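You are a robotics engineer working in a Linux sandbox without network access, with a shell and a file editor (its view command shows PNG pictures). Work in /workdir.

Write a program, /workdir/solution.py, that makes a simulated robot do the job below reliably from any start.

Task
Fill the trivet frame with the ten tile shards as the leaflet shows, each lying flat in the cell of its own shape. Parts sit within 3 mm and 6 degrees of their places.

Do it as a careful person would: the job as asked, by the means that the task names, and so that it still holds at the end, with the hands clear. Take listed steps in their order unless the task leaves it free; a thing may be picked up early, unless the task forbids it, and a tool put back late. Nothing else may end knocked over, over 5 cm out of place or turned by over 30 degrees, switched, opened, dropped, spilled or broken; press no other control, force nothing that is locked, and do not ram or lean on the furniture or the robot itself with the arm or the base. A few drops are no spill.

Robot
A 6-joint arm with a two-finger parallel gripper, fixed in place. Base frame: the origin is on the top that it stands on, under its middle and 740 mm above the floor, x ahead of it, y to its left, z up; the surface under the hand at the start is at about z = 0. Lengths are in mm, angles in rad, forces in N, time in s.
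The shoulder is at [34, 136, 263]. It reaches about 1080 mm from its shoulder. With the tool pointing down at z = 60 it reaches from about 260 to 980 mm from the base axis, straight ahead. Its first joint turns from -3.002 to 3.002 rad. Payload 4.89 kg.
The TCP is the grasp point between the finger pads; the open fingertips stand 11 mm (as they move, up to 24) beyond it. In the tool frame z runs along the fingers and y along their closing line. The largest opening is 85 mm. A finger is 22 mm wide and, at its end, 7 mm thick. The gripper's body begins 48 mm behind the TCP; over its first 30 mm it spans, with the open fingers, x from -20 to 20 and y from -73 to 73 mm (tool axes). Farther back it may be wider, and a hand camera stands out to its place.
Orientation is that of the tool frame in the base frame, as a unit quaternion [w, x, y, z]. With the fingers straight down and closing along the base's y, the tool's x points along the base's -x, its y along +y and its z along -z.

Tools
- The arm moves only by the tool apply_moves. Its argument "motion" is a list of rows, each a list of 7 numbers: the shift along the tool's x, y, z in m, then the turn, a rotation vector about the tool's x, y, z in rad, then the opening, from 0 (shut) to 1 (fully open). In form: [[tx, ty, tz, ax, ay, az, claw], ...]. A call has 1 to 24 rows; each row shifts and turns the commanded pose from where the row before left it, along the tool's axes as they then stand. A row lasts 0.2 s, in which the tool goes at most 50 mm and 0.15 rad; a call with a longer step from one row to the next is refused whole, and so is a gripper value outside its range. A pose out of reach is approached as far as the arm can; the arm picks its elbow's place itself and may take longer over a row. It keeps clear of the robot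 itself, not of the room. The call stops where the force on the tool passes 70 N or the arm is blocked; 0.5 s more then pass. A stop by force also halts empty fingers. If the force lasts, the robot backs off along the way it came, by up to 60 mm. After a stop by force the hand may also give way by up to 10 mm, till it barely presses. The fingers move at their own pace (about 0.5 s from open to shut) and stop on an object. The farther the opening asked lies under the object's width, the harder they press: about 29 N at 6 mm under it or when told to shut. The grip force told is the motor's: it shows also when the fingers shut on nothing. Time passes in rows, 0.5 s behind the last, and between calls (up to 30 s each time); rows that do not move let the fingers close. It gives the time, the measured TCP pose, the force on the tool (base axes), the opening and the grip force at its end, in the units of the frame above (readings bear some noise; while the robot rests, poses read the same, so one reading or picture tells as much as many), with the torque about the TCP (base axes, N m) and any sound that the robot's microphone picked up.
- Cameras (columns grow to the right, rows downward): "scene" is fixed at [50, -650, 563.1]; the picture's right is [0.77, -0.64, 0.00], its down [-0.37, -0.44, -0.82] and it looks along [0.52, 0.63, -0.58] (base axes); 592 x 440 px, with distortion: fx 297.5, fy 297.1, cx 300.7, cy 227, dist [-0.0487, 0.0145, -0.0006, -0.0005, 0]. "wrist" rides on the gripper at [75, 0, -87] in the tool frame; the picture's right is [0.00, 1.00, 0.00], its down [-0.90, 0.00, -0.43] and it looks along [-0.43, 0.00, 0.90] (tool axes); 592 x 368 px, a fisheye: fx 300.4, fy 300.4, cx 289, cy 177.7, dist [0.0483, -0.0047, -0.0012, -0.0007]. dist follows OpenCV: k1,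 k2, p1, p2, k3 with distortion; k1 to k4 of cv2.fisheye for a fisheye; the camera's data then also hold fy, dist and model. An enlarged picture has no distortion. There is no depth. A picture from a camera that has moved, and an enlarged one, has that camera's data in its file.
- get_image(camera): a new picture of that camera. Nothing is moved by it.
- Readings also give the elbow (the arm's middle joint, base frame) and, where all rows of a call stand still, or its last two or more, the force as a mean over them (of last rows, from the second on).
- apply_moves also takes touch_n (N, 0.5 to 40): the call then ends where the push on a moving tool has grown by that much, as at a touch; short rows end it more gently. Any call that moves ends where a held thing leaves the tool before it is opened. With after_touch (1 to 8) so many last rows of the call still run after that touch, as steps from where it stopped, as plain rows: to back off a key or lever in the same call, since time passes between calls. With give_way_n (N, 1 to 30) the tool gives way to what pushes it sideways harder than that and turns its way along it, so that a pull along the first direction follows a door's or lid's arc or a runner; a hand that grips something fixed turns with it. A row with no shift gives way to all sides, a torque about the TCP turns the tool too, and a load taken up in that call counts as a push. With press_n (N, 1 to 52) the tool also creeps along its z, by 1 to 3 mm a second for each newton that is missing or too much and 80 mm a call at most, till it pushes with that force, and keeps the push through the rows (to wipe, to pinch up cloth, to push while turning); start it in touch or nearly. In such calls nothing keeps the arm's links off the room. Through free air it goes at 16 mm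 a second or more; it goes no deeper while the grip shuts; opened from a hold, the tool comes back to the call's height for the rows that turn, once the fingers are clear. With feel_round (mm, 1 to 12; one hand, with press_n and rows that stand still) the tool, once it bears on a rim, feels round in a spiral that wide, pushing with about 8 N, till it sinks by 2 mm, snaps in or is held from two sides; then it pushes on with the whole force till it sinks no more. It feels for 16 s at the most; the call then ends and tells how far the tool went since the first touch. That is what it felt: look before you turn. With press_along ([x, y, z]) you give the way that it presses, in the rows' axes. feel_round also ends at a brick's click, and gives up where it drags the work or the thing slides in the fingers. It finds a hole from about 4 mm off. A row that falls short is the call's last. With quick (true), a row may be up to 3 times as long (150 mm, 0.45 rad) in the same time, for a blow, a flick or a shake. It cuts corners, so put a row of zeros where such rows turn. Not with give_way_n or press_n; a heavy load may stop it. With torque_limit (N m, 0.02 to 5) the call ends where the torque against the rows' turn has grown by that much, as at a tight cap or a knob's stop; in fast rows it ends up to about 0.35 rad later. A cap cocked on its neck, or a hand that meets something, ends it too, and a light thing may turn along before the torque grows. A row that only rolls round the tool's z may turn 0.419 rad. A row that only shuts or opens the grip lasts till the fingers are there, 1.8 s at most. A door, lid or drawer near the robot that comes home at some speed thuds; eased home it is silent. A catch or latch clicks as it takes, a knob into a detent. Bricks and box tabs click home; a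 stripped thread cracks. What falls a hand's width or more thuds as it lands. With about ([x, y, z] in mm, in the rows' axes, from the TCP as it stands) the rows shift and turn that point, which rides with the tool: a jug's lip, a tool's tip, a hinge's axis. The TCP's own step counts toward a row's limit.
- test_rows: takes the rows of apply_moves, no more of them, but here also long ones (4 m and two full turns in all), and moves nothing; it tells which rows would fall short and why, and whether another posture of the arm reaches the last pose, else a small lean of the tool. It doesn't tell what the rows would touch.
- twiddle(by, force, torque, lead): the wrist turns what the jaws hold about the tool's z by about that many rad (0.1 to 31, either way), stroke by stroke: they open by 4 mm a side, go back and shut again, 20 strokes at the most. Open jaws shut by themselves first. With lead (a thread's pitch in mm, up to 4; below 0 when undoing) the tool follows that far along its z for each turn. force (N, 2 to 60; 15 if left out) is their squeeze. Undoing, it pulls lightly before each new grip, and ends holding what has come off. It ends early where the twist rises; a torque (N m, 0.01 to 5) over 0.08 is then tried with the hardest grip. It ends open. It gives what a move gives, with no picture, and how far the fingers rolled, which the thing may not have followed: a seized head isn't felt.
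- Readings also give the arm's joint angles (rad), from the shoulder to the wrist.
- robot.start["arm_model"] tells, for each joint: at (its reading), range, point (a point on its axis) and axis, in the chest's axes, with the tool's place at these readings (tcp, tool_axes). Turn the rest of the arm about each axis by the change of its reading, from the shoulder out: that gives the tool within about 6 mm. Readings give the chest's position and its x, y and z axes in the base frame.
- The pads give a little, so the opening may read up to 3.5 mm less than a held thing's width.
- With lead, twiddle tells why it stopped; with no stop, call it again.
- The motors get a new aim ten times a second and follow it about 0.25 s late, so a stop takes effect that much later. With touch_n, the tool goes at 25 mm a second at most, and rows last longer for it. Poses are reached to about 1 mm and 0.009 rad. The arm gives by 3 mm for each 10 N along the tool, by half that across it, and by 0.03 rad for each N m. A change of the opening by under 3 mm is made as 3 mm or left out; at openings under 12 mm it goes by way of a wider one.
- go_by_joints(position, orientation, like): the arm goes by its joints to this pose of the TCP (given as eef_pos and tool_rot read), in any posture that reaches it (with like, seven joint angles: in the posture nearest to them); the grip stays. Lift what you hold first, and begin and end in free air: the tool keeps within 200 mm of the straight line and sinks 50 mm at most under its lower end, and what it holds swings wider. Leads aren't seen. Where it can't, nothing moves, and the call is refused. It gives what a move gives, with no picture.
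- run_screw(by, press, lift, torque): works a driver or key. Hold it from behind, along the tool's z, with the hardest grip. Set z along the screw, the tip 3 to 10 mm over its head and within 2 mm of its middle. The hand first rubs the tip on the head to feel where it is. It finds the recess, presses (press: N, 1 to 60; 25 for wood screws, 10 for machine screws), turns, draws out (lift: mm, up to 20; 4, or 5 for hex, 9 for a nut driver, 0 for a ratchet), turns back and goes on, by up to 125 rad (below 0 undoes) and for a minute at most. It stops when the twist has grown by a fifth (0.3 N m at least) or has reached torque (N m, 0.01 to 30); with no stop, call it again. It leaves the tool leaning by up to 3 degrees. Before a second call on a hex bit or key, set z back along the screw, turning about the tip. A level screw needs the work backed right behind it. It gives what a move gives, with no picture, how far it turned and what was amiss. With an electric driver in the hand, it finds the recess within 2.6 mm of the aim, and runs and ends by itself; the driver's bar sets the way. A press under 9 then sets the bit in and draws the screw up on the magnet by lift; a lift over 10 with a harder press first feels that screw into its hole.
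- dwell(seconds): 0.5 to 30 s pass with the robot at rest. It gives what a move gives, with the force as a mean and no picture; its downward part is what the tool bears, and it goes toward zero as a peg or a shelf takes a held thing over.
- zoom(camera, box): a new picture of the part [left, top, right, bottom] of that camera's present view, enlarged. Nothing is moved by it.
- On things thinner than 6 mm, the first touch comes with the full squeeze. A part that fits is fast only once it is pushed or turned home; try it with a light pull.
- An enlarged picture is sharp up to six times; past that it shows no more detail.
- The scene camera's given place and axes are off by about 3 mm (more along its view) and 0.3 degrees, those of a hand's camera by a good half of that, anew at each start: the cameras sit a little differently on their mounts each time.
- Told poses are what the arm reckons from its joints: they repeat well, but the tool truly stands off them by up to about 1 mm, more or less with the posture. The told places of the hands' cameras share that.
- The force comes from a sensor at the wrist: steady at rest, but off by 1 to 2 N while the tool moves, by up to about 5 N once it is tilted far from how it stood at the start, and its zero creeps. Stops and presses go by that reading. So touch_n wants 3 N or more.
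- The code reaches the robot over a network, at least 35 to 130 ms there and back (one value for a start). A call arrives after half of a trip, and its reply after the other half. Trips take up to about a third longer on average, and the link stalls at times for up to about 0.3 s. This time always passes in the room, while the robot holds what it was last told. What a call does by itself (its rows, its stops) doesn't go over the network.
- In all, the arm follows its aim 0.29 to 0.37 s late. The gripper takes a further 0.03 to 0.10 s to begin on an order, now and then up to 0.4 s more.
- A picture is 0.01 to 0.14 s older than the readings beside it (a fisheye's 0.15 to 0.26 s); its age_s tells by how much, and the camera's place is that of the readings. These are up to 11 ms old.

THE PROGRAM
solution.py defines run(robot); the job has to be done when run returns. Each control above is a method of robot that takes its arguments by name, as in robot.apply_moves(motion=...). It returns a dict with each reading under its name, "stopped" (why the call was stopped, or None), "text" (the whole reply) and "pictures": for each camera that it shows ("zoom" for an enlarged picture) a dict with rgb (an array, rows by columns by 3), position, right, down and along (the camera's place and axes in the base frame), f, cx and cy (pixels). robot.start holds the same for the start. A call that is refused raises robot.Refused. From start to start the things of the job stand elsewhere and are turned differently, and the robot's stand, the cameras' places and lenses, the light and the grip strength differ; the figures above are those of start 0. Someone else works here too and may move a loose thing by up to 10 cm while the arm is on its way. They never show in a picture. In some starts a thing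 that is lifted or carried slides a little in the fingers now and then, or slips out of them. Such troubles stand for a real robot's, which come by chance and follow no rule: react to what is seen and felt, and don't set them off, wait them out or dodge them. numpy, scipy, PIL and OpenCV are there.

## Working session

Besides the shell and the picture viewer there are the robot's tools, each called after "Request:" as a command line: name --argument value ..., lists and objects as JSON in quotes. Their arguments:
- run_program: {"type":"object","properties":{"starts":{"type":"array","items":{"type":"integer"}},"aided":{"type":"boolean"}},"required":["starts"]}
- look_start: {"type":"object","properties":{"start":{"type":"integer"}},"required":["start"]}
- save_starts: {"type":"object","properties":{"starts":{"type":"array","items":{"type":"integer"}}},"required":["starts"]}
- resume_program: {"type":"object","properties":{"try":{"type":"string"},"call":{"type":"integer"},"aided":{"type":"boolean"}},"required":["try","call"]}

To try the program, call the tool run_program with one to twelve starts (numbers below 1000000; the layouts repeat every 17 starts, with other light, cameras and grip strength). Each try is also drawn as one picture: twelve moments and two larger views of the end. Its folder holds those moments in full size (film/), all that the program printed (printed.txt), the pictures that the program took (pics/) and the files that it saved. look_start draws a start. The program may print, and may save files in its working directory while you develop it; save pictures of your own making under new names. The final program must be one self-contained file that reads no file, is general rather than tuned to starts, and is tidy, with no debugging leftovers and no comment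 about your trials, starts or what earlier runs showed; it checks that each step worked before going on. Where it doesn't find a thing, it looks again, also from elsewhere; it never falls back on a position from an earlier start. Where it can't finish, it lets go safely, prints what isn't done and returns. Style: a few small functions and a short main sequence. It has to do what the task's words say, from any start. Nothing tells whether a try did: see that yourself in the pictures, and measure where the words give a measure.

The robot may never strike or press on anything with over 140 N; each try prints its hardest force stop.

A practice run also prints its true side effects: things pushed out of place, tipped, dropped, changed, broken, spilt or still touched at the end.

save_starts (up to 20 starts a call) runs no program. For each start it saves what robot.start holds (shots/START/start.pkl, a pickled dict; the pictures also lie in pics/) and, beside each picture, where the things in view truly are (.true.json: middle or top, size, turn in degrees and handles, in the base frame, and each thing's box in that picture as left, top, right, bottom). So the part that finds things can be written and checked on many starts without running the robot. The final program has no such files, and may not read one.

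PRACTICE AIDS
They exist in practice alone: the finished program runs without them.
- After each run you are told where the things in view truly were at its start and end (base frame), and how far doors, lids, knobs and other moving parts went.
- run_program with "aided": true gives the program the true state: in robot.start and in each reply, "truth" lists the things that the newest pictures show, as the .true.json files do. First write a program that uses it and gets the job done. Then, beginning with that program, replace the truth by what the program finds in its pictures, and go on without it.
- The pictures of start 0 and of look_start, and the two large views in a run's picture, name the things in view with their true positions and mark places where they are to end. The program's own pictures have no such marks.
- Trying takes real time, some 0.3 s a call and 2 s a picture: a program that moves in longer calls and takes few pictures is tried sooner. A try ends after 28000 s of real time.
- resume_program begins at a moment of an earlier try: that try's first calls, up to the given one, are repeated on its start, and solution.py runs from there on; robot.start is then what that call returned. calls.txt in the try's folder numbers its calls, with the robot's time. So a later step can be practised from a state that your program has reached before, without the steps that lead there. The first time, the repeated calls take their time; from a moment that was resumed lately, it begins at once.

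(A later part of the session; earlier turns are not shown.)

Request:
run_program --starts '[102,109,207,321]' --aided true

```text
start 102: the program ran to its end; ended at 1224 s after 958 calls; force stops 0; side effects: none; picture: runs/012_start102/film.png
truly, at the start (base frame, mm): trivet frame middle [623.0, -119.0, 11.0], turned -41.0 degrees; red tile shard middle [784.0, -472.0, 9.0], turned 71.0 degrees; purple tile shard middle [911.0, -274.0, 9.0], turned -85.0 degrees; white tile shard middle [422.0, -172.0, 9.0], turned 137.0 degrees; green tile shard middle [568.0, 67.0, 9.0], turned 14.0 degrees; grey tile shard middle [813.0, -108.0, 9.0], turned -129.0 degrees; yellow tile shard middle [480.0, -19.0, 9.0], turned -87.0 degrees; black tile shard middle [341.0, 23.0, 9.0], turned 141.0 degrees; blue tile shard middle [618.0, -462.0, 9.0], turned -146.0 degrees; orange tile shard middle [518.0, -257.0, 9.0], turned -11.0 degrees; pink tile shard middle [744.0, -260.0, 9.0], turned 74.0 degrees
truly, at the end (base frame, mm): trivet frame middle [623.0, -119.0, 11.0], turned -41.0 degrees; red tile shard middle [617.0, -43.0, 25.0], turned -40.0 degrees; purple tile shard middle [649.0, -78.0, 25.0], turned -42.0 degrees; white tile shard middle [695.0, -112.0, 25.0], turned -42.0 degrees; green tile shard middle [669.0, -130.0, 25.0], turned -41.0 degrees; grey tile shard middle [580.0, -76.0, 25.0], turned -41.0 degrees; yellow tile shard middle [610.0, -107.0, 28.0], turned -43.0 degrees; black tile shard middle [461.0, -217.0, 9.0], turned 141.0 degrees; blue tile shard middle [557.0, -126.0, 25.0], turned -41.0 degrees; orange tile shard middle [601.0, -166.0, 25.0], turned -41.0 degrees; pink tile shard middle [629.0, -193.0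, 25.0], turned -42.0 degrees; leaflet middle [835.0, 104.0, 133.0], turned -50.0 degrees
619s grey shard: it is not where it was last seen
1224s Not done: black, yellow

start 109: the program ran to its end; ended at 1606 s after 1276 calls; force stops 0; side effects: none; picture: runs/012_start109/film.png
truly, at the start (base frame, mm): trivet frame middle [654.0, -226.0, 11.0], turned -76.0 degrees; red tile shard middle [407.0, -313.0, 9.0], turned -129.0 degrees; purple tile shard middle [444.0, -92.0, 9.0], turned -151.0 degrees; white tile shard middle [666.0, -23.0, 9.0], turned -98.0 degrees; green tile shard middle [759.0, -383.0, 9.0], turned 174.0 degrees; grey tile shard middle [383.0, -197.0, 9.0], turned 41.0 degrees; yellow tile shard middle [468.0, -5.0, 9.0], turned -66.0 degrees; black tile shard middle [599.0, -397.0, 9.0], turned 34.0 degrees; blue tile shard middle [491.0, -371.0, 9.0], turned -1.0 degrees; orange tile shard middle [901.0, -293.0, 9.0], turned 162.0 degrees; pink tile shard middle [560.0, -35.0, 9.0], turned 170.0 degrees
truly, at the end (base frame, mm): trivet frame middle [654.0, -226.0, 11.0], turned -76.0 degrees; red tile shard middle [692.0, -159.0, 25.0], turned -78.0 degrees; purple tile shard middle [701.0, -207.0, 25.0], turned -76.0 degrees; white tile shard middle [717.0, -261.0, 25.0], turned -75.0 degrees; green tile shard middle [687.0, -260.0, 25.0], turned -75.0 degrees; grey tile shard middle [643.0, -167.0, 25.0], turned -75.0 degrees; yellow tile shard middle [654.0, -208.0, 28.0], turned -81.0 degrees; black tile shard middle [653.0, -265.0, 25.0], turned -75.0 degrees; blue tile shard middle [594.0, -194.0, 25.0], turned -76.0 degrees; orange tile shard middle [609.0, -252.0, 25.0], turned -76.0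 degrees; pink tile shard middle [616.0, -292.0, 25.0], turned -76.0 degrees; leaflet middle [539.0, -566.0, 133.0], turned -179.0 degrees
371s red shard: it keeps moving
490s red shard: it keeps moving
607s red shard: it keeps moving
723s red shard: it keeps moving
840s red shard: it keeps moving
1606s Not done: yellow

start 207: the program ran to its end; ended at 5088 s after 3758 calls; force stops 2, the hardest at 70 N; side effects: none; picture: runs/012_start207/film.png
truly, at the start (base frame, mm): trivet frame middle [415.0, -260.0, 11.0], turned -176.0 degrees; red tile shard middle [436.0, -402.0, 9.0], turned -77.0 degrees; purple tile shard middle [325.0, -449.0, 9.0], turned -128.0 degrees; white tile shard middle [446.0, -61.0, 9.0], turned -57.0 degrees; green tile shard middle [585.0, -274.0, 9.0], turned -70.0 degrees; grey tile shard middle [305.0, -105.0, 9.0], turned 11.0 degrees; yellow tile shard middle [630.0, -414.0, 9.0], turned -11.0 degrees; black tile shard middle [530.0, -461.0, 9.0], turned -142.0 degrees; blue tile shard middle [545.0, -96.0, 9.0], turned 33.0 degrees; orange tile shard middle [781.0, -309.0, 9.0], turned 145.0 degrees; pink tile shard middle [194.0, -383.0, 9.0], turned 33.0 degrees
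truly, at the end (base frame, mm): trivet frame middle [415.0, -260.0, 11.0], turned -176.0 degrees; red tile shard middle [475.0, -310.0, 25.0], turned -175.0 degrees; purple tile shard middle [426.0, -308.0, 25.0], turned -176.0 degrees; white tile shard middle [371.0, -317.0, 25.0], turned -176.0 degrees; green tile shard middle [377.0, -288.0, 25.0], turned -176.0 degrees; grey tile shard middle [481.0, -247.0, 31.0], turned 167.0 degrees; yellow tile shard middle [525.0, -279.0, 25.0], turned -119.0 degrees; black tile shard middle [241.0, -325.0, 9.0], turned -175.0 degrees; blue tile shard middle [492.0, -179.0, 31.0], turned 152.0 degrees; orange tile shard middle [430.0, -235.0, 31.0], turned 145.0 degrees; pink tile shard middle [262.0, -221.0, 9.0], turned -8.0 degrees; leaflet middle [454.0, -626.0, 133.0], turned -179.0 degrees
59s green shard: dropped on purpose
110s white shard: dropped on purpose
225s white shard: it keeps moving
341s white shard: it keeps moving
458s white shard: it keeps moving
573s white shard: it keeps moving
688s white shard: it keeps moving
704s purple shard: dropped on purpose
752s red shard: dropped on purpose
791s black shard: dropped on purpose
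838s yellow shard: dropped on purpose
957s yellow shard: it keeps moving
1074s yellow shard: it keeps moving
1191s yellow shard: it keeps moving
1307s yellow shard: it keeps moving
1420s yellow shard: it keeps moving
1463s grey shard: dropped on purpose
1478s grey shard: it is not where it was last seen
1494s grey shard: there is no free way
1496s grey shard: there is no free way
1498s grey shard: there is no free way
1519s pink shard: dropped on purpose
1546s pink shard: it is not where it was last seen
1694s pink shard: it is not where it was last seen
1790s pink shard: it is not where it was last seen
1822s pink shard: it is not where it was last seen
1843s orange shard: dropped on purpose
1889s blue shard: dropped on purpose
2026s blue shard: it keeps moving
2160s blue shard: it keeps moving
2295s blue shard: it keeps moving
2429s blue shard: it keeps moving
2568s blue shard: it keeps moving
2754s red shard: the fingers met something
3046s yellow shard: it keeps moving
3166s yellow shard: it keeps moving
3286s yellow shard: it keeps moving
3406s yellow shard: it keeps moving
3526s yellow shard: it keeps moving
3646s yellow shard: it keeps moving
3650s grey shard: there is no free way
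3652s grey shard: there is no free way
3655s grey shard: there is no free way
3657s grey shard: there is no free way
3659s grey shard: there is no free way
3661s grey shard: there is no free way
3782s pink shard: there is no free way
3788s pink shard: there is no free way
3794s pink shard: there is no free way
4037s orange shard: it is not where it was last seen
4076s orange shard: it is not where it was last seen
4372s blue shard: it keeps moving
4512s blue shard: it keeps moving
4652s blue shard: it keeps moving
4790s blue shard: it keeps moving
4928s blue shard: it keeps moving
5066s blue shard: it keeps moving
5088s Not done: black, yellow, grey, pink, orange, blue

start 321: the program ran to its end; ended at 1623 s after 1237 calls; force stops 0; side effects: none; picture: runs/012_start321/film.png
truly, at the start (base frame, mm): trivet frame middle [572.0, -275.0, 11.0], turned -178.0 degrees; red tile shard middle [424.0, -378.0, 9.0], turned -117.0 degrees; purple tile shard middle [304.0, -360.0, 9.0], turned 73.0 degrees; white tile shard middle [890.0, -362.0, 9.0], turned 112.0 degrees; green tile shard middle [746.0, -416.0, 9.0], turned -6.0 degrees; grey tile shard middle [567.0, -459.0, 9.0], turned 107.0 degrees; yellow tile shard middle [585.0, -120.0, 9.0], turned -18.0 degrees; black tile shard middle [785.0, -312.0, 9.0], turned 111.0 degrees; blue tile shard middle [478.0, -128.0, 9.0], turned -147.0 degrees; orange tile shard middle [857.0, -171.0, 9.0], turned 92.0 degrees; pink tile shard middle [681.0, -102.0, 9.0], turned -100.0 degrees
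truly, at the end (base frame, mm): trivet frame middle [572.0, -275.0, 11.0], turned -178.0 degrees; red tile shard middle [628.0, -326.0, 25.0], turned -178.0 degrees; purple tile shard middle [445.0, -287.0, 9.0], turned -136.0 degrees; white tile shard middle [526.0, -329.0, 25.0], turned -177.0 degrees; green tile shard middle [532.0, -299.0, 25.0], turned -178.0 degrees; grey tile shard middle [632.0, -276.0, 25.0], turned -179.0 degrees; yellow tile shard middle [592.0, -276.0, 25.0], turned -178.0 degrees; black tile shard middle [535.0, -265.0, 25.0], turned -177.0 degrees; blue tile shard middle [617.0, -223.0, 25.0], turned -178.0 degrees; orange tile shard middle [745.0, -224.0, 18.0], turned -50.0 degrees; pink tile shard middle [516.0, -224.0, 25.0], turned -178.0 degrees; leaflet middle [574.0, -627.0, 133.0], turned -177.0 degrees
63s green shard: dropped on purpose
104s white shard: dropped on purpose
168s purple shard: dropped on purpose
232s purple shard: it is not where it was last seen
390s purple shard: it is not where it was last seen
432s purple shard: it is not where it was last seen
513s purple shard: it is not where it was last seen
615s red shard: dropped on purpose
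659s black shard: dropped on purpose
703s yellow shard: dropped on purpose
764s grey shard: dropped on purpose
821s pink shard: dropped on purpose
885s orange shard: dropped on purpose
1007s blue shard: dropped on purpose
1123s purple shard: it is not where it was last seen
1325s purple shard: it is not where it was last seen
1426s purple shard: it is not where it was last seen
1487s purple shard: it is not where it was last seen
1623s Not done: purple, orange
```

```bash
cd /workdir; grep -v -E "#[0-9]+ frame|measure_hold|opening|search" runs/012_start102/events.txt | sed -E 's/ d \[[^]]*\] \[[^]]*\]//' | cut -c1-150 | sed -n 4,125p
```

```text
   54   #13 sight green [567.5  65.6   8.5] yaw 14.1 tilt 0.0 near 0.62 far 0.62 sup 1.00  T0[0, 17]
   54 pick green [575.   68.3  34.9] yaw 13.1 tilt 0.0 w 33 o 45
   65 FAULT green [2.  4.1 0.  0.  0.  2.7]
   70 release at [3.  4.3 6.3 0.  0.  2.8] tips z 34.2
   74   #17 sight green [ 670.6 -125.6   29.5] yaw -38.6 tilt 7.3 near 0.32 far 0.60 sup 1.00 LOOSE T8[16, 41]
   90   #17 sight green [ 670.6 -125.8   29. ] yaw -38.7 tilt 8.8 near 0.23 far 0.53 sup 0.96 LOOSE T8[16, 41]
   90 drag green [ 670.6 -125.6  120.2] 85.3
  103   #22 sight green [ 667.8 -127.9   24.8] yaw -41.4 tilt 0.1 near 0.57 far 0.58 sup 1.00  T0[16, 33]
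  110   #23 sight white [ 418.3 -172.4    8.5] yaw 136.5 tilt 0.0 near 0.59 far 0.60 sup 1.00  T0[0, 17]
  110 pick white [ 423.3 -178.7   35.3] yaw -49.4 tilt 0.0 w 28 o 40
  126 FAULT white [-2.4  4.3  0.   0.   0.   2.5]
  131 release at [-2.1  3.9  5.9  0.1 -0.1  2.7] tips z 33.0
  135   #27 sight white [ 697.8 -109.4   28.4] yaw -40.2 tilt 5.9 near 0.31 far 0.54 sup 1.00 LOOSE T6[16, 40]
  149   #27 sight white [ 697.6 -109.3   28. ] yaw -40.2 tilt 6.2 near 0.24 far 0.53 sup 0.98 LOOSE T6[16, 40]
  149 drag white [ 697.9 -108.2  118.4] 85.3
  162   #32 sight white [ 698.3 -109.7   28.4] yaw -40.2 tilt 5.9 near 0.28 far 0.56 sup 1.00 LOOSE T6[16, 40]
  175   #32 sight white [ 698.1 -109.8   27.9] yaw -40.5 tilt 6.6 near 0.24 far 0.52 sup 0.97 LOOSE T6[16, 40]
  175 drag white [ 698.8 -109.9  117.7] 84.8
  189   #37 sight white [ 699.9 -112.3   24.7] yaw -41.6 tilt 0.1 near 0.56 far 0.61 sup 1.00  T0[16, 33]
  192   #38 sight purple [ 915.  -273.2    8.5] yaw -84.8 tilt 0.0 near 0.63 far 0.63 sup 1.00  T0[0, 17]
  192 pick purple [ 913.9 -265.2   34.4] yaw 88.1 tilt 0.0 w 39 o 51
  202 FAULT purple [ 4.5 -0.2  0.   0.   0.  -5.5]
  208 release at [ 4.5  0.2  5.9 -0.2  0.1 -5.3] tips z 33.9
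  212   #42 sight purple [654.  -75.   28.9] yaw -48.6 tilt 8.1 near 0.36 far 0.55 sup 0.98 LOOSE T10[16, 40]
  225   #42 sight purple [653.8 -75.1  28.6] yaw -48.8 tilt 9.8 near 0.26 far 0.53 sup 0.96 LOOSE T10[16, 40]
  225 drag purple [653.8 -74.7 118.6] 85.3
  238   #47 sight purple [651.6 -75.6  24.6] yaw -41.7 tilt 0.0 near 0.53 far 0.55 sup 1.00  T0[16, 33]
  242   #48 sight red [ 782.  -472.     8.5] yaw 71.1 tilt 0.0 near 0.64 far 0.64 sup 1.00  T0[0, 17]
  242 pick red [ 777.9 -478.9   35.3] yaw -116.1 tilt 0.0 w 27 o 39
  259 FAULT red [-0.4  2.9  0.   0.   0.  -4.1]
  265 release at [ 0.4  2.6  4.9  0.2 -0.2 -4. ] tips z 32.7
  269   #52 sight red [619.  -41.   24.6] yaw -40.6 tilt 0.0 near 0.56 far 0.59 sup 0.98  T0[16, 33]
  275   #53 sight black [339.   26.8   8.5] yaw 141.3 tilt 0.0 near 0.61 far 0.61 sup 1.00  T0[0, 17]
  275 pick black [348.7  19.7  31.6] yaw -35.9 tilt 10.0 w 33 o 45
  282 set_aside [348.6  19.8  76.5] 33.6
  290 release at [0. 0. 0. 0. 0. 0.] tips z 8.1
  294   #55 sight black [419.1 -93.3   8.5] yaw 141.2 tilt 0.0 near 0.63 far 0.63 sup 1.00  T0[0, 17]
  296   #56 sight black [418.4 -92.6   8.5] yaw 141.1 tilt 0.0 near 0.58 far 0.60 sup 0.79  T0[0, 17]
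  296 pick black [424.9 -97.3  34.9] yaw -36.1 tilt 0.0 w 33 o 45
  303 set_aside [424.4 -97.1  80. ] 34.0
  310 release at [0. 0. 0. 0. 0. 0.] tips z 11.9
  314   #58 sight black [ 439.1 -173.1    8.5] yaw 141.3 tilt 0.0 near 0.59 far 0.63 sup 0.92  T0[0, 17]
  316   #59 sight black [ 439.2 -172.8    8.5] yaw 141.3 tilt 0.0 near 0.60 far 0.63 sup 0.90  T0[0, 17]
  316 pick black [ 445.6 -177.5   34.9] yaw -35.9 tilt 0.0 w 33 o 45
  323 set_aside [ 445.1 -177.3   80.4] 34.0
  330 release at [ 0.  0.  0.  0.  0. -0.] tips z 11.4
  334   #61 sight black [ 438.9 -172.7    8.5] yaw 141.2 tilt 0.0 near 0.61 far 0.63 sup 0.92  T0[0, 17]
  336   #62 sight black [ 439.  -172.8    8.5] yaw 141.2 tilt 0.0 near 0.60 far 0.63 sup 0.94  T0[0, 17]
  336 pick black [ 445.4 -177.5   34.9] yaw -35.9 tilt 0.0 w 33 o 45
  343 set_aside [ 445.6 -177.9   79.9] 33.6
  350 release at [ 0.  0.  0. -0.  0.  0.] tips z 11.6
  354   #64 sight black [ 439.3 -172.6    8.5] yaw 141.0 tilt 0.0 near 0.60 far 0.62 sup 0.88  T0[0, 17]
  356   #65 sight black [ 439.3 -172.6    8.5] yaw 141.0 tilt 0.0 near 0.60 far 0.63 sup 0.94  T0[0, 17]
  356 pick black [ 445.8 -177.4   34.9] yaw -36.2 tilt 0.0 w 33 o 45
  363 set_aside [ 445.2 -176.6   79.3] 34.0
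  370 release at [ 0.  0.  0. -0. -0. -0.] tips z 10.6
  374   #67 sight black [ 439.1 -172.4    8.5] yaw 141.0 tilt 0.0 near 0.61 far 0.63 sup 0.90  T0[0, 17]
  376   #68 sight black [ 438.9 -172.     8.5] yaw 141.0 tilt 0.0 near 0.61 far 0.63 sup 0.90  T0[0, 17]
  376 pick black [ 445.4 -176.7   34.9] yaw -36.2 tilt 0.0 w 33 o 45
  382 set_aside [ 444.9 -176.3   80.3] 34.0
  390 release at [ 0.  0.  0. -0. -0.  0.] tips z 11.6
  393   #70 sight black [ 438.8 -172.     8.5] yaw 141.3 tilt 0.0 near 0.60 far 0.62 sup 0.88  T0[0, 17]
  396   #71 sight yellow [480.8 -17.2   8.5] yaw -87.0 tilt 0.0 near 0.57 far 0.62 sup 1.00  T0[0, 17]
  396 pick yellow [472.8 -16.7  34.5] yaw -8.1 tilt 0.0 w 37 o 49
  406 FAULT yellow [ 3.  -3.2  0.   0.   0.  -1.1]
  412 release at [ 3.2 -3.3  7.3 -0.2 -0.1 -1.1] tips z 34.5
  416   #75 sight yellow [ 610.  -105.7   29.7] yaw -42.1 tilt 13.4 near 0.36 far 0.54 sup 1.00 LOOSE T12[14, 42]
  430   #75 sight yellow [ 610.5 -105.    28.6] yaw -41.4 tilt 12.0 near 0.28 far 0.52 sup 0.90 LOOSE T12[14, 42]
  430 drag yellow [ 609.7 -106.1  119. ] 85.3
  444   #80 sight yellow [ 610.  -105.    28.7] yaw -41.9 tilt 9.5 near 0.43 far 0.55 sup 0.94 LOOSE T12[14, 42]
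  457   #80 sight yellow [ 610.1 -104.7   28.7] yaw -41.8 tilt 11.9 near 0.30 far 0.51 sup 0.92 LOOSE T12[14, 42]
  457 drag yellow [ 609.9 -104.8  117.9] 85.3
  471   #85 sight yellow [ 609.9 -105.3   29.6] yaw -42.9 tilt 11.1 near 0.38 far 0.56 sup 0.90 LOOSE T10[15, 41]
  484   #85 sight yellow [ 609.6 -104.2   28. ] yaw -42.9 tilt 10.0 near 0.30 far 0.51 sup 0.89 LOOSE T10[15, 41]
  484 drag yellow [ 609.3 -105.1  118.8] 85.3
  497   #90 sight yellow [ 609.6 -104.2   28.4] yaw -42.9 tilt 8.1 near 0.42 far 0.55 sup 0.94 LOOSE T10[15, 41]
  510   #90 sight yellow [ 609.6 -104.2   28.1] yaw -42.8 tilt 8.9 near 0.32 far 0.50 sup 0.93 LOOSE T10[15, 41]
  510 drag yellow [ 609.5 -104.2  117.8] 85.3
  524   #95 sight yellow [ 609.4 -105.    29.2] yaw -42.6 tilt 10.1 near 0.40 far 0.57 sup 0.96 LOOSE T9[15, 40]
  538   #95 sight yellow [ 609.3 -104.1   27.7] yaw -42.8 tilt 9.4 near 0.32 far 0.50 sup 0.89 LOOSE T9[15, 40]
  538 drag yellow [ 609.5 -104.8  118.7] 85.3
  551   #100 sight yellow [ 609.4 -104.2   28.3] yaw -42.3 tilt 9.4 near 0.41 far 0.54 sup 0.90 LOOSE T9[15, 40]
  564   #100 sight yellow [ 609.4 -104.2   27.9] yaw -42.4 tilt 9.4 near 0.32 far 0.51 sup 0.92 LOOSE T9[15, 40]
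  600   #113 sight grey [170.7  65.2   8.5] yaw -91.1 tilt 0.0 near 0.18 far 0.17 sup 0.30  T0[0, 17]
  619 PRINT grey shard: it is not where it was last seen
  619 recover [235.1  57.6 102.3] 85.3
  690   #132 sight grey [ 815.5 -106.9    8.5] yaw -129.1 tilt 0.0 near 0.58 far 0.60 sup 1.00  T0[0, 17]
  692   #133 sight grey [ 815.3 -107.4    8.5] yaw -129.1 tilt 0.0 near 0.60 far 0.61 sup 1.00  T0[0, 17]
  692 pick grey [ 808.9 -102.6   34.7] yaw 138.2 tilt 0.0 w 36 o 48
  709 FAULT grey [ 4.5  3.6  0.   0.   0.  -2.5]
  724 release at [-0.2  0.3  4.8  0.1  0.   0.1] tips z 33.6
  728   #141 sight grey [578.5 -75.1  24.5] yaw -41.5 tilt 0.2 near 0.49 far 0.52 sup 0.90  T0[16, 33]
  736   #142 sight pink [ 748.3 -256.4    8.5] yaw 73.9 tilt 0.0 near 0.59 far 0.61 sup 1.00  T0[0, 17]
  736 pick pink [ 749.1 -248.2   34.8] yaw 71.9 tilt 0.0 w 35 o 47
  749 FAULT pink [-2.8 -4.2  0.   0.   0.  -1.1]
  754 release at [-2.2 -4.1  6.8  0.1  0.2 -1. ] tips z 34.3
  759   #146 sight pink [ 629.7 -201.7   28.9] yaw -42.2 tilt 11.3 near 0.30 far 0.57 sup 1.00 LOOSE T11[16, 40]
  774   #146 sight pink [ 629.8 -201.7   28.7] yaw -42.3 tilt 11.7 near 0.20 far 0.52 sup 0.98 LOOSE T11[16, 40]
  774 drag pink [ 629.6 -201.9  118.2] 85.3
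  788   #151 sight pink [ 632.2 -198.5   24.9] yaw -41.7 tilt 0.0 near 0.49 far 0.52 sup 1.00  T0[16, 33]
  793   #152 sight orange [ 516.2 -256.7    8.5] yaw -10.8 tilt 0.0 near 0.65 far 0.66 sup 1.00  T0[0, 17]
  793 pick orange [ 523.9 -259.    34.5] yaw -12.9 tilt 0.0 w 38 o 50
  802 FAULT orange [2.4 4.  0.  0.  0.  3.1]
  807 release at [ 2.9  3.2  6.4  0.2 -0.1  3.2] tips z 33.1
  811   #156 sight orange [ 600.9 -161.1   28.5] yaw -38.4 tilt 10.0 near 0.39 far 0.60 sup 1.00 LOOSE T10[16, 40]
  827   #156 sight orange [ 600.9 -161.1   28.5] yaw -38.5 tilt 9.7 near 0.26 far 0.53 sup 0.96 LOOSE T10[16, 40]
  827 drag orange [ 601.5 -160.6  118.6] 85.3
  840   #161 sight orange [ 599.  -164.1   24.7] yaw -41.2 tilt 0.1 near 0.50 far 0.52 sup 0.76  T0[16, 33]
  850   #162 sight blue [ 617.8 -459.9    8.5] yaw -146.4 tilt 0.0 near 0.66 far 0.67 sup 1.00  T0[0, 17]
  850 pick blue [ 623.4 -454.1   34.9] yaw -140.7 tilt 0.0 w 33 o 45
  861 FAULT blue [ 2.1 -4.   0.   0.   0.   0. ]
  873 release at [ 0.3  0.1  5.2  0.3 -0.1  0.2] tips z 32.7
  877   #168 sight blue [ 555.2 -128.3   24.5] yaw -41.6 tilt 0.0 near 0.57 far 0.60 sup 0.98  T0[16, 33]
  899   #169 inspect green [ 668.6 -129.2   24.7] yaw -41.1 tilt 0.0 near 0.58 far 0.59 sup 0.95  T0[16, 33]
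  899   #169 inspect white [ 700.4 -112.6   24.7] yaw -41.5 tilt 0.1 near 0.55 far 0.56 sup 0.86  T0[16, 33]
  899   #169 inspect purple [652.1 -75.7  24.7] yaw -41.6 tilt 0.0 near 0.57 far 0.58 sup 0.86  T0[16, 33]
  899   #169 inspect red [619.5 -41.   24.7] yaw -40.6 tilt 0.0 near 0.55 far 0.56 sup 0.84  T0[16, 33]
  899   #169 inspect grey [579.3 -74.6  24.7] yaw -41.6 tilt 0.1 near 0.60 far 0.62 sup 0.95  T0[16, 33]
  899   #169 inspect pink [ 632.2 -198.8   24.7] yaw -41.5 tilt 0.0 near 0.57 far 0.59 sup 0.87  T0[16, 33]
  899   #169 inspect orange [ 599.6 -164.8   24.7] yaw -41.3 tilt 0.0 near 0.60 far 0.62 sup 0.95  T0[16, 33]
  899   #169 inspect blue [ 555.  -128.1   24.5] yaw -41.6 tilt 0.0 near 0.57 far 0.57 sup 0.86  T0[16, 33]
  928   #177 sight black [ 438.7 -172.2    8.5] yaw 141.3 tilt 0.0 near 0.61 far 0.63 sup 0.92  T0[0, 17]
```

```bash
cd /workdir && f(){ grep -v -E "#[0-9]+ frame|measure_hold|opening|search|inspect" runs/$1/events.txt | sed -E 's/ d \[[^]]*\] \[[^]]*\]//; s/  +/ /g' | cut -c1-130; }; f 012_start109 | awk '$1>=225 && $1<=345'; echo ....; f 012_start109 | grep -E "yellow" | head -8; echo; f 012_start207 | awk '$1>=55 && $1<=190'; echo ...;  f 012_start207 | awk '$1>=700 && $1<=900' | grep -v "T0.0, 17"; echo ...; f 012_start207 | awk '$1>=1460 && $1<=1560'; echo ...; f 012_start207 | awk '$1>=1840 && $1<=1960'
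```

```text
 232 FAULT red [4.5 3.9 0. 0. 0. 0.9]
 237 release at [ 4.5 4.2 6.2 -0.2 0.2 0.7] tips z 32.9
 241 #51 sight red [ 694.8 -157.8 28.3] yaw -75.6 tilt 20.7 near 0.32 far 0.50 sup 0.94 LOOSE T21[11, 43]
 253 #51 sight red [ 694.7 -157.8 28.4] yaw -75.4 tilt 21.0 near 0.20 far 0.54 sup 0.98 LOOSE T21[11, 43]
 258 #56 sight red [ 694.3 -157.7 28.1] yaw -75.4 tilt 21.3 near 0.32 far 0.57 sup 1.00 LOOSE T21[11, 43]
 271 #56 sight red [ 694.7 -157.8 28.3] yaw -75.7 tilt 21.3 near 0.19 far 0.51 sup 0.97 LOOSE T21[11, 43]
 278 #61 sight red [ 692.6 -158.6 29.4] yaw -77.9 tilt 16.1 near 0.28 far 0.53 sup 1.00 LOOSE T21[11, 43]
 292 #61 sight red [ 694.7 -157.8 28.2] yaw -75.4 tilt 20.8 near 0.18 far 0.50 sup 0.93 LOOSE T21[11, 43]
 298 #66 sight red [ 694.7 -157.8 28.1] yaw -75.3 tilt 21.2 near 0.32 far 0.57 sup 1.00 LOOSE T21[11, 43]
 310 #66 sight red [ 694.8 -157.7 28.3] yaw -75.6 tilt 21.2 near 0.18 far 0.55 sup 0.99 LOOSE T21[11, 43]
 317 #71 sight red [ 692.6 -158.6 29.8] yaw -78.0 tilt 16.0 near 0.27 far 0.53 sup 1.00 LOOSE T21[11, 43]
 332 #71 sight red [ 694.7 -157.9 28.3] yaw -75.6 tilt 21.2 near 0.18 far 0.52 sup 0.95 LOOSE T21[11, 43]
 337 #76 sight red [ 697.2 -157. 36.5] yaw -75.2 tilt 24.9 near 0.32 far 0.56 sup 0.98 LOOSE T21[11, 43]
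....
 875 #211 sight yellow [465.9 -3.4 8.5] yaw -66.6 tilt 0.0 near 0.59 far 0.62 sup 1.00 T0[0, 17]
 875 pick yellow [458.2 -5.8 34.5] yaw 12.3 tilt 0.0 w 37 o 49
 885 FAULT yellow [ 4.5 -3.8 0. 0. 0. -0.2]
 893 #215 sight yellow [ 652.4 -209.1 33.4] yaw -75.5 tilt 3.0 near 0.33 far 0.57 sup 1.00 LOOSE T3[20, 41]
 908 #215 sight yellow [ 653.1 -208.6 31.7] yaw -75.4 tilt 4.2 near 0.24 far 0.48 sup 0.87 LOOSE T3[20, 41]
 908 drag yellow [ 652.7 -209. 123. ] 85.2
 921 #220 sight yellow [ 652.9 -207.9 32.1] yaw -77.2 tilt 8.0 near 0.35 far 0.53 sup 0.94 LOOSE T9[17, 45]
 934 #220 sight yellow [ 652.6 -207.8 31.3] yaw -77.1 tilt 8.4 near 0.27 far 0.49 sup 0.85 LOOSE T9[17, 45]

 59 FAULT drop green [ 554.8 -287.6 79.9] 40
 59 PRINT green shard: dropped on purpose
 59 recover [ 554.8 -287.6 79.9] 43.2
 63 #15 sight green [ 570.9 -273.8 8.5] yaw -81.4 tilt 0.0 near 0.41 far 0.30 sup 0.67 T0[0, 17]
 74 #18 sight green [ 570.7 -273.5 8.5] yaw -81.4 tilt 0.0 near 0.55 far 0.55 sup 0.90 T0[0, 17]
 74 pick green [ 572.7 -281.3 34.9] yaw 97.5 tilt 0.0 w 33 o 45
 90 release at [ 0.6 -0.3 0.3 -0.1 0.2 0.3] tips z 27.7
 93 #22 sight green [ 378.4 -286.9 24.8] yaw -175.6 tilt 0.1 near 0.62 far 0.64 sup 1.00 T0[16, 33]
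 98 #23 sight white [450.4 -63.4 8.5] yaw -57.5 tilt 0.0 near 0.59 far 0.60 sup 1.00 T0[0, 17]
 98 pick white [447. -56.2 35.3] yaw 116.6 tilt 0.0 w 28 o 40
 110 FAULT drop white [ 440.7 -165.3 78.5] 1
 110 PRINT white shard: dropped on purpose
 110 recover [ 440.7 -165.3 78.5] 36.7
 115 #25 sight white [ 428.5 -169.6 8.5] yaw -108.1 tilt 0.0 near 0.20 far 0.21 sup 0.43 T26[-3, 43]
 129 #25 sight white [ 433.3 -154.2 23. ] yaw -106.5 tilt 25.4 near 0.16 far 0.56 sup 0.99 LOOSE T26[-3, 43]
 135 #30 sight white [ 433.8 -154.3 22.9] yaw -106.7 tilt 25.9 near 0.28 far 0.61 sup 1.00 LOOSE T26[-3, 43]
 149 #30 sight white [ 433.3 -154.2 22.6] yaw -106.6 tilt 25.3 near 0.15 far 0.51 sup 0.91 LOOSE T26[-3, 43]
 154 #35 sight white [ 432.9 -153.9 23.2] yaw -106.6 tilt 25.6 near 0.32 far 0.61 sup 1.00 LOOSE T26[-3, 43]
 167 #35 sight white [ 433.4 -154.1 22.7] yaw -106.5 tilt 25.5 near 0.19 far 0.53 sup 0.94 LOOSE T26[-3, 43]
 173 #40 sight white [ 433.5 -154.1 22.8] yaw -106.7 tilt 26.0 near 0.28 far 0.61 sup 1.00 LOOSE T26[-3, 43]
 187 #40 sight white [ 433.3 -154. 22.7] yaw -106.7 tilt 25.4 near 0.16 far 0.54 sup 0.97 LOOSE T26[-3, 43]
...
 704 FAULT drop purple [ 390.2 -381.6 77.7] 36
 704 PRINT purple shard: dropped on purpose
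 704 recover [ 390.2 -381.6 77.7] 48.1
 719 pick purple [ 369.4 -417.2 34.4] yaw 26.2 tilt 0.0 w 39 o 51
 734 release at [ 0.2 -0.6 -0.3 -0. -0. -0.3] tips z 27.8
 737 #184 sight purple [ 427.2 -312.7 24.4] yaw -176.0 tilt 0.1 near 0.55 far 0.59 sup 1.00 T0[16, 33]
 741 pick red [ 438.8 -394.4 35.3] yaw -84.0 tilt 0.0 w 27 o 39
 752 FAULT drop red [ 464.3 -351.8 78.3] 13
 752 PRINT red shard: dropped on purpose
 752 recover [ 464.3 -351.8 78.3] 36.0
 762 pick red [ 443.8 -371.9 33.6] yaw -74.2 tilt 0.0 w 45 o 57
 776 release at [ 0.1 0.3 5.8 0. -0. 0.1] tips z 33.8
 779 #192 sight red [ 474.1 -312.4 24.4] yaw -175.4 tilt 0.1 near 0.54 far 0.57 sup 0.98 T0[16, 33]
 782 pick black [ 529.7 -458.6 34.9] yaw -138.8 tilt 0.0 w 33 o 45
 791 FAULT drop black [ 378.7 -249.9 77.7] -11
 791 PRINT black shard: dropped on purpose
 791 recover [ 378.7 -249.9 77.7] 43.6
 794 drag black [ 378.8 -249.9 84.8] 85.1
 804 #195 sight black [ 378.8 -251.8 29.2] yaw -175.7 tilt 2.5 near 0.33 far 0.47 sup 0.85 LOOSE T0[33, 50]
 816 #195 sight black [ 371.8 -251.4 24.4] yaw -175.6 tilt 0.1 near 0.27 far 0.28 sup 0.57 T0[33, 50]
 821 pick yellow [ 625. -420.6 34.5] yaw 67.8 tilt 0.0 w 37 o 49
 838 FAULT drop yellow [ 445.4 -261.4 75.4] -11
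 838 PRINT yellow shard: dropped on purpose
 838 recover [ 445.4 -261.4 75.4] 46.8
 842 #202 sight yellow [ 456. -259.5 8.5] yaw -158.5 tilt 0.0 near 0.31 far 0.29 sup 0.47 T13[20, 55]
 863 #204 sight yellow [ 459.5 -277.8 38.1] yaw -159.1 tilt 12.1 near 0.19 far 0.55 sup 0.91 LOOSE T13[20, 55]
 867 #209 sight yellow [ 459.3 -278. 38.5] yaw -159.2 tilt 11.8 near 0.30 far 0.59 sup 1.00 LOOSE T13[20, 55]
 880 #209 sight yellow [ 459.5 -278. 38.2] yaw -159.0 tilt 12.0 near 0.16 far 0.52 sup 0.92 LOOSE T13[20, 55]
 886 #214 sight yellow [ 459.4 -277.2 38.6] yaw -159.9 tilt 14.5 near 0.26 far 0.65 sup 1.00 LOOSE T13[20, 55]
...
 1463 FAULT drop grey [ 462.4 -229.9 76.5] -11
 1463 PRINT grey shard: dropped on purpose
 1463 recover [ 462.4 -229.9 76.5] 44.8
 1466 #359 sight grey [ 448.6 -231.6 8.5] yaw 149.3 tilt 0.0 near 0.28 far 0.24 sup 0.52 T30[11, 59]
 1478 PRINT grey shard: it is not where it was last seen
 1478 recover [ 359.7 -326.5 137.7] 84.8
 1494 PRINT grey shard: there is no free way
 1494 recover [ 415.2 -260.8 479.8] 84.8
 1496 PRINT grey shard: there is no free way
 1496 recover [ 415.2 -260.7 479.8] 84.8
 1498 PRINT grey shard: there is no free way
 1498 recover [ 415.2 -260.7 479.8] 84.8
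 1504 #366 sight pink [ 198.9 -383.7 8.5] yaw 32.7 tilt 0.0 near 0.59 far 0.61 sup 1.00 T0[0, 17]
 1504 pick pink [ 204.9 -378.1 34.8] yaw -149.3 tilt 0.0 w 35 o 47
 1519 FAULT drop pink [ 320.2 -259.7 79.2] -9
 1519 PRINT pink shard: dropped on purpose
 1519 recover [ 320.2 -259.7 79.2] 44.8
 1523 #368 sight pink [ 332.4 -266.3 8.5] yaw 137.1 tilt 0.0 near 0.24 far 0.25 sup 0.41 T90[0, 53]
 1523 drag pink [ 328. -263.5 108.8] 84.8
 1538 #369 sight pink [ 277. -271.6 21.1] yaw -68.8 tilt 90.0 near 0.23 far 0.26 sup 0.52 T90[0, 53]
 1546 PRINT pink shard: it is not where it was last seen
 1546 recover [ 296.9 -263.3 120.8] 85.1
...
 1843 FAULT drop orange [ 392.8 -211.2 77.9] -11
 1843 PRINT orange shard: dropped on purpose
 1843 recover [ 392.8 -211.2 77.9] 47.2
 1845 drag orange [ 392.4 -211.3 85.1] 85.1
 1856 #430 sight orange [ 397.3 -211.6 21.5] yaw -174.4 tilt 8.3 near 0.31 far 0.40 sup 0.78 LOOSE T13[13, 46]
 1870 #430 sight orange [ 400.9 -211.1 24.1] yaw -175.9 tilt 0.1 near 0.24 far 0.29 sup 0.57 T13[13, 46]
 1874 #435 sight blue [545.1 -99.6 8.5] yaw 32.1 tilt 0.0 near 0.63 far 0.64 sup 1.00 T0[0, 17]
 1874 pick blue [ 539.4 -105.2 34.9] yaw -142.1 tilt 0.0 w 33 o 45
 1889 FAULT drop blue [ 477. -190.2 77.6] -11
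 1889 PRINT blue shard: dropped on purpose
 1889 recover [ 477. -190.2 77.6] 42.5
 1893 #437 sight blue [ 467.3 -185.6 8.5] yaw 155.7 tilt 0.0 near 0.20 far 0.20 sup 0.35 T1[22, 40]
 1914 #439 sight blue [ 493.5 -178.3 31. ] yaw 151.4 tilt 0.7 near 0.18 far 0.53 sup 0.95 LOOSE T1[22, 40]
 1921 #444 sight blue [ 494.2 -178.4 29.8] yaw 151.4 tilt 1.4 near 0.35 far 0.64 sup 1.00 LOOSE T1[22, 40]
 1937 #444 sight blue [ 493.7 -178.3 30.9] yaw 151.3 tilt 0.8 near 0.18 far 0.56 sup 0.95 LOOSE T1[22, 40]
 1943 #449 sight blue [ 494.2 -178.3 29.9] yaw 151.3 tilt 1.3 near 0.35 far 0.64 sup 1.00 LOOSE T1[22, 40]
 1959 #449 sight blue [ 493.7 -178.3 31.1] yaw 151.3 tilt 1.0 near 0.18 far 0.56 sup 0.96 LOOSE T1[22, 40]
```

```bash
cd /workdir && f(){ grep -v -E "#[0-9]+ frame|measure_hold|opening|search|inspect" runs/$1/events.txt | sed -E 's/ d \[[^]]*\] \[[^]]*\]//; s/  +/ /g' | cut -c1-130; }; f 012_start321 | awk '$1>=60 && $1<=240' | grep -v "release"; echo ...;  f 012_start321 | awk '$1>=610 && $1<=1060' | grep -v -E "release|PRINT|recover"
```

```text
 63 FAULT drop green [ 685.5 -384. 80.9] 20
 63 PRINT green shard: dropped on purpose
 63 recover [ 685.5 -384. 80.9] 42.8
 67 #15 sight green [ 687.9 -384.7 8.5] yaw -41.0 tilt 0.0 near 0.57 far 0.52 sup 0.92 T0[0, 17]
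 67 pick green [ 694.5 -389.3 34.9] yaw -42.1 tilt 0.0 w 33 o 45
 89 #19 sight green [ 534.4 -299.2 24.9] yaw -178.1 tilt 0.1 near 0.58 far 0.62 sup 1.00 T0[16, 33]
 94 #20 sight white [ 886.9 -360.3 8.5] yaw 111.7 tilt 0.0 near 0.61 far 0.62 sup 1.00 T0[0, 17]
 94 pick white [ 888.8 -368.1 35.3] yaw -74.2 tilt 0.0 w 28 o 40
 104 FAULT drop white [ 704.4 -366.5 78.7] 28
 104 PRINT white shard: dropped on purpose
 104 recover [ 704.4 -366.5 78.7] 36.7
 109 #22 sight white [ 704.3 -357.3 8.5] yaw 144.2 tilt 0.0 near 0.19 far 0.17 sup 0.29 T0[0, 17]
 117 #25 sight white [ 734.1 -362.3 8.5] yaw 143.5 tilt 0.0 near 0.61 far 0.62 sup 1.00 T0[0, 17]
 117 pick white [ 739.8 -367.9 35.3] yaw -42.4 tilt 0.0 w 28 o 40
 135 #29 sight white [ 521.9 -332.8 27.2] yaw -177.4 tilt 1.0 near 0.50 far 0.56 sup 1.00 LOOSE T0[16, 33]
 149 #29 sight white [ 522.9 -332.8 25. ] yaw -177.3 tilt 0.1 near 0.49 far 0.53 sup 0.95 T0[16, 33]
 156 #34 sight purple [ 301.3 -359.3 8.5] yaw 72.8 tilt 0.0 near 0.60 far 0.60 sup 1.00 T0[0, 17]
 156 pick purple [ 299.3 -367.1 34.4] yaw -114.3 tilt 0.0 w 39 o 51
 168 FAULT drop purple [ 471.8 -364.9 78.1] 13
 168 PRINT purple shard: dropped on purpose
 168 recover [ 471.8 -364.9 78.1] 47.9
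 174 #36 sight purple [ 468.1 -359.2 8.5] yaw 136.6 tilt 0.0 near 0.19 far 0.20 sup 0.29 T180[0, 17]
 201 #38 sight purple [ 482.3 -251.1 20.5] yaw -88.3 tilt 90.0 near 0.19 far 0.23 sup 0.33 T180[0, 17]
 201 drag purple [ 485.3 -254.4 103.8] 84.7
 217 #43 sight purple [ 457.8 -253.1 19.8] yaw -89.3 tilt 98.4 near 0.20 far 0.27 sup 0.48 LOOSE T180[0, 17]
 232 PRINT purple shard: it is not where it was last seen
 232 recover [ 477.8 -223.7 120.4] 85.3
...
 615 FAULT drop red [ 470.1 -372. 79.7] 15
 620 #126 sight red [ 466. -380.1 8.5] yaw -113.4 tilt 0.0 near 0.22 far 0.20 sup 0.38 T0[0, 17]
 627 #129 sight red [ 436.6 -376.1 8.5] yaw -127.8 tilt 0.0 near 0.60 far 0.60 sup 1.00 T0[0, 17]
 627 pick red [ 442.8 -371. 35.3] yaw 44.9 tilt 0.0 w 27 o 39
 646 #133 sight red [ 630.5 -328.8 24.6] yaw -178.3 tilt 0.1 near 0.54 far 0.56 sup 1.00 T0[16, 33]
 650 #134 sight black [ 785.5 -305.8 8.5] yaw 110.6 tilt 0.0 near 0.56 far 0.59 sup 1.00 T0[0, 17]
 650 pick black [ 788.6 -313.2 34.9] yaw -66.6 tilt 0.0 w 33 o 45
 659 FAULT drop black [ 687.1 -298.9 79.6] 11
 664 #136 sight black [ 691.9 -294.5 8.5] yaw 132.0 tilt 0.0 near 0.24 far 0.21 sup 0.48 T0[0, 17]
 671 #137 sight black [ 713.1 -293.4 8.5] yaw 131.2 tilt 0.0 near 0.55 far 0.56 sup 0.90 T0[0, 17]
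 671 pick black [ 718.6 -299.1 34.9] yaw -46.0 tilt 0.0 w 33 o 45
 689 #141 sight black [ 529.9 -263. 24.7] yaw -177.5 tilt 0.0 near 0.66 far 0.67 sup 1.00 T0[16, 33]
 693 #142 sight yellow [ 583.5 -118.6 8.5] yaw -18.1 tilt 0.0 near 0.51 far 0.57 sup 0.80 T0[0, 17]
 693 pick yellow [ 580.2 -126. 34.5] yaw 60.9 tilt 0.0 w 37 o 49
 703 FAULT drop yellow [ 587.2 -160.1 79.4] 31
 710 #144 sight yellow [ 594.6 -138.9 8.5] yaw -44.2 tilt 0.0 near 0.55 far 0.44 sup 0.98 T0[0, 17]
 714 #145 sight yellow [ 593.8 -139.5 8.5] yaw -44.1 tilt 0.0 near 0.59 far 0.62 sup 1.00 T0[0, 17]
 714 pick yellow [ 587.6 -144.7 34.5] yaw 34.8 tilt 0.0 w 37 o 49
 735 #149 sight yellow [ 595.6 -276. 26.5] yaw -178.7 tilt 0.9 near 0.49 far 0.59 sup 1.00 LOOSE T0[16, 33]
 749 #149 sight yellow [ 595.6 -276.6 25. ] yaw -178.6 tilt 0.1 near 0.47 far 0.52 sup 0.98 T0[16, 33]
 755 #154 sight grey [ 568.6 -461.7 8.5] yaw 107.2 tilt 0.0 near 0.58 far 0.59 sup 1.00 T0[0, 17]
 755 pick grey [ 576.2 -459. 34.7] yaw 14.5 tilt 0.0 w 36 o 48
 764 FAULT drop grey [ 610.5 -373.2 78.2] 21
 769 #156 sight grey [ 595.7 -397.7 8.5] yaw 131.8 tilt 0.0 near 0.51 far 0.40 sup 0.98 T0[0, 17]
 773 #157 sight grey [ 596. -397.8 8.5] yaw 131.7 tilt 0.0 near 0.58 far 0.61 sup 1.00 T0[0, 17]
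 773 pick grey [ 595.6 -397.3 34.7] yaw 39.0 tilt 0.0 w 36 o 48
 791 #161 sight grey [ 636.2 -278.3 28.7] yaw -178.9 tilt 2.1 near 0.47 far 0.54 sup 0.98 LOOSE T0[16, 33]
 803 #161 sight grey [ 635.3 -276.5 24.8] yaw -178.9 tilt 0.0 near 0.48 far 0.49 sup 0.87 T0[16, 33]
 809 #166 sight pink [ 678.7 -107.1 8.5] yaw -100.3 tilt 0.0 near 0.58 far 0.59 sup 1.00 T0[0, 17]
 809 pick pink [ 678.7 -115.3 34.8] yaw -102.2 tilt 0.0 w 35 o 47
 821 FAULT drop pink [ 567.6 -194.9 78.1] -2
 825 #168 sight pink [ 580.2 -183.9 8.5] yaw -173.8 tilt 0.0 near 0.25 far 0.18 sup 0.37 T0[0, 17]
 830 #169 sight pink [ 590.2 -163.1 8.5] yaw -162.2 tilt 0.0 near 0.60 far 0.64 sup 0.98 T0[0, 17]
 830 pick pink [ 588.5 -171.1 34.2] yaw -88.7 tilt 0.0 w 40 o 52
 848 #173 sight pink [ 511.8 -221.1 28.1] yaw -178.2 tilt 1.9 near 0.52 far 0.58 sup 0.98 LOOSE T0[16, 33]
 862 #173 sight pink [ 512.2 -222.6 24.8] yaw -177.6 tilt 0.1 near 0.46 far 0.49 sup 0.99 T0[16, 33]
 868 #178 sight orange [ 857.2 -174.2 8.5] yaw 91.8 tilt 0.0 near 0.56 far 0.58 sup 1.00 T0[0, 17]
 868 pick orange [ 857.8 -166.2 34.5] yaw 89.8 tilt 0.0 w 38 o 50
 885 FAULT drop orange [ 677. -217.5 79.1] 7
 890 #180 sight orange [ 670.5 -210.1 8.5] yaw -76.1 tilt 0.0 near 0.22 far 0.24 sup 0.39 T90[-4, 40]
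 905 #183 sight orange [ 713.1 -201.2 18.5] yaw -52.6 tilt 90.0 near 0.61 far 0.62 sup 1.00 T90[-4, 40]
 905 pick orange [ 723.7 -183.4 36. ] yaw 5.8 tilt 62.1 w 44 o 56
 912 set_aside [ 723.6 -183.5 80.6] 43.5
 920 #185 sight orange [ 743.8 -203.8 18.5] yaw -51.5 tilt 90.0 near 0.59 far 0.60 sup 1.00 T90[-4, 40]
 922 #186 sight orange [ 743.6 -204. 18.5] yaw -51.6 tilt 90.0 near 0.60 far 0.62 sup 1.00 T90[-4, 40]
 922 pick orange [ 753.9 -186. 36. ] yaw 6.8 tilt 62.1 w 44 o 56
 929 set_aside [ 753.5 -186.5 81. ] 43.9
 939 #188 sight orange [ 743.8 -222.7 18.5] yaw -51.1 tilt 90.0 near 0.59 far 0.61 sup 1.00 T90[-4, 40]
 942 #189 sight orange [ 744. -222.4 18.5] yaw -51.2 tilt 90.0 near 0.61 far 0.62 sup 1.00 T90[-4, 40]
 942 pick orange [ 754.1 -204.3 36. ] yaw 7.2 tilt 62.1 w 44 o 56
 948 set_aside [ 754.3 -204.4 81.3] 43.5
 958 #191 sight orange [ 743.9 -221.7 18.5] yaw -51.4 tilt 90.0 near 0.61 far 0.62 sup 1.00 T90[-4, 40]
 960 #192 sight orange [ 743.7 -222. 18.5] yaw -51.2 tilt 90.0 near 0.61 far 0.62 sup 1.00 T90[-4, 40]
 960 pick orange [ 753.9 -203.9 36. ] yaw 7.2 tilt 62.1 w 44 o 56
 967 set_aside [ 753.9 -203.9 81.2] 43.5
 976 #194 sight orange [ 743.8 -221.6 18.5] yaw -51.6 tilt 90.0 near 0.60 far 0.61 sup 1.00 T90[-4, 40]
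 979 #195 sight orange [ 743.7 -221.4 18.5] yaw -51.7 tilt 90.0 near 0.60 far 0.61 sup 1.00 T90[-4, 40]
 979 pick orange [ 754.1 -203.4 36. ] yaw 6.7 tilt 62.1 w 44 o 56
 986 set_aside [ 753.9 -203.1 81.7] 43.5
 995 #197 sight orange [ 743.5 -221.4 18.5] yaw -51.6 tilt 90.0 near 0.59 far 0.60 sup 1.00 T90[-4, 40]
 998 #198 sight blue [ 478.3 -125.3 8.5] yaw -147.9 tilt 0.0 near 0.60 far 0.61 sup 0.98 T0[0, 17]
 998 pick blue [ 484.1 -119.7 34.9] yaw 37.9 tilt 0.0 w 33 o 45
 1007 FAULT drop blue [ 538.6 -154.4 79.5] 31
 1012 #200 sight blue [ 528.5 -161.8 8.5] yaw -167.4 tilt 0.0 near 0.19 far 0.17 sup 0.37 T0[0, 17]
 1020 #203 sight blue [ 491.6 -141.2 8.5] yaw -136.9 tilt 0.0 near 0.59 far 0.59 sup 1.00 T0[0, 17]
 1020 pick blue [ 496.2 -134.5 34.9] yaw 48.8 tilt 0.0 w 33 o 45
 1038 #207 sight blue [ 616.4 -220.9 24.5] yaw -178.0 tilt 0.1 near 0.59 far 0.60 sup 1.00 T0[16, 33]
```

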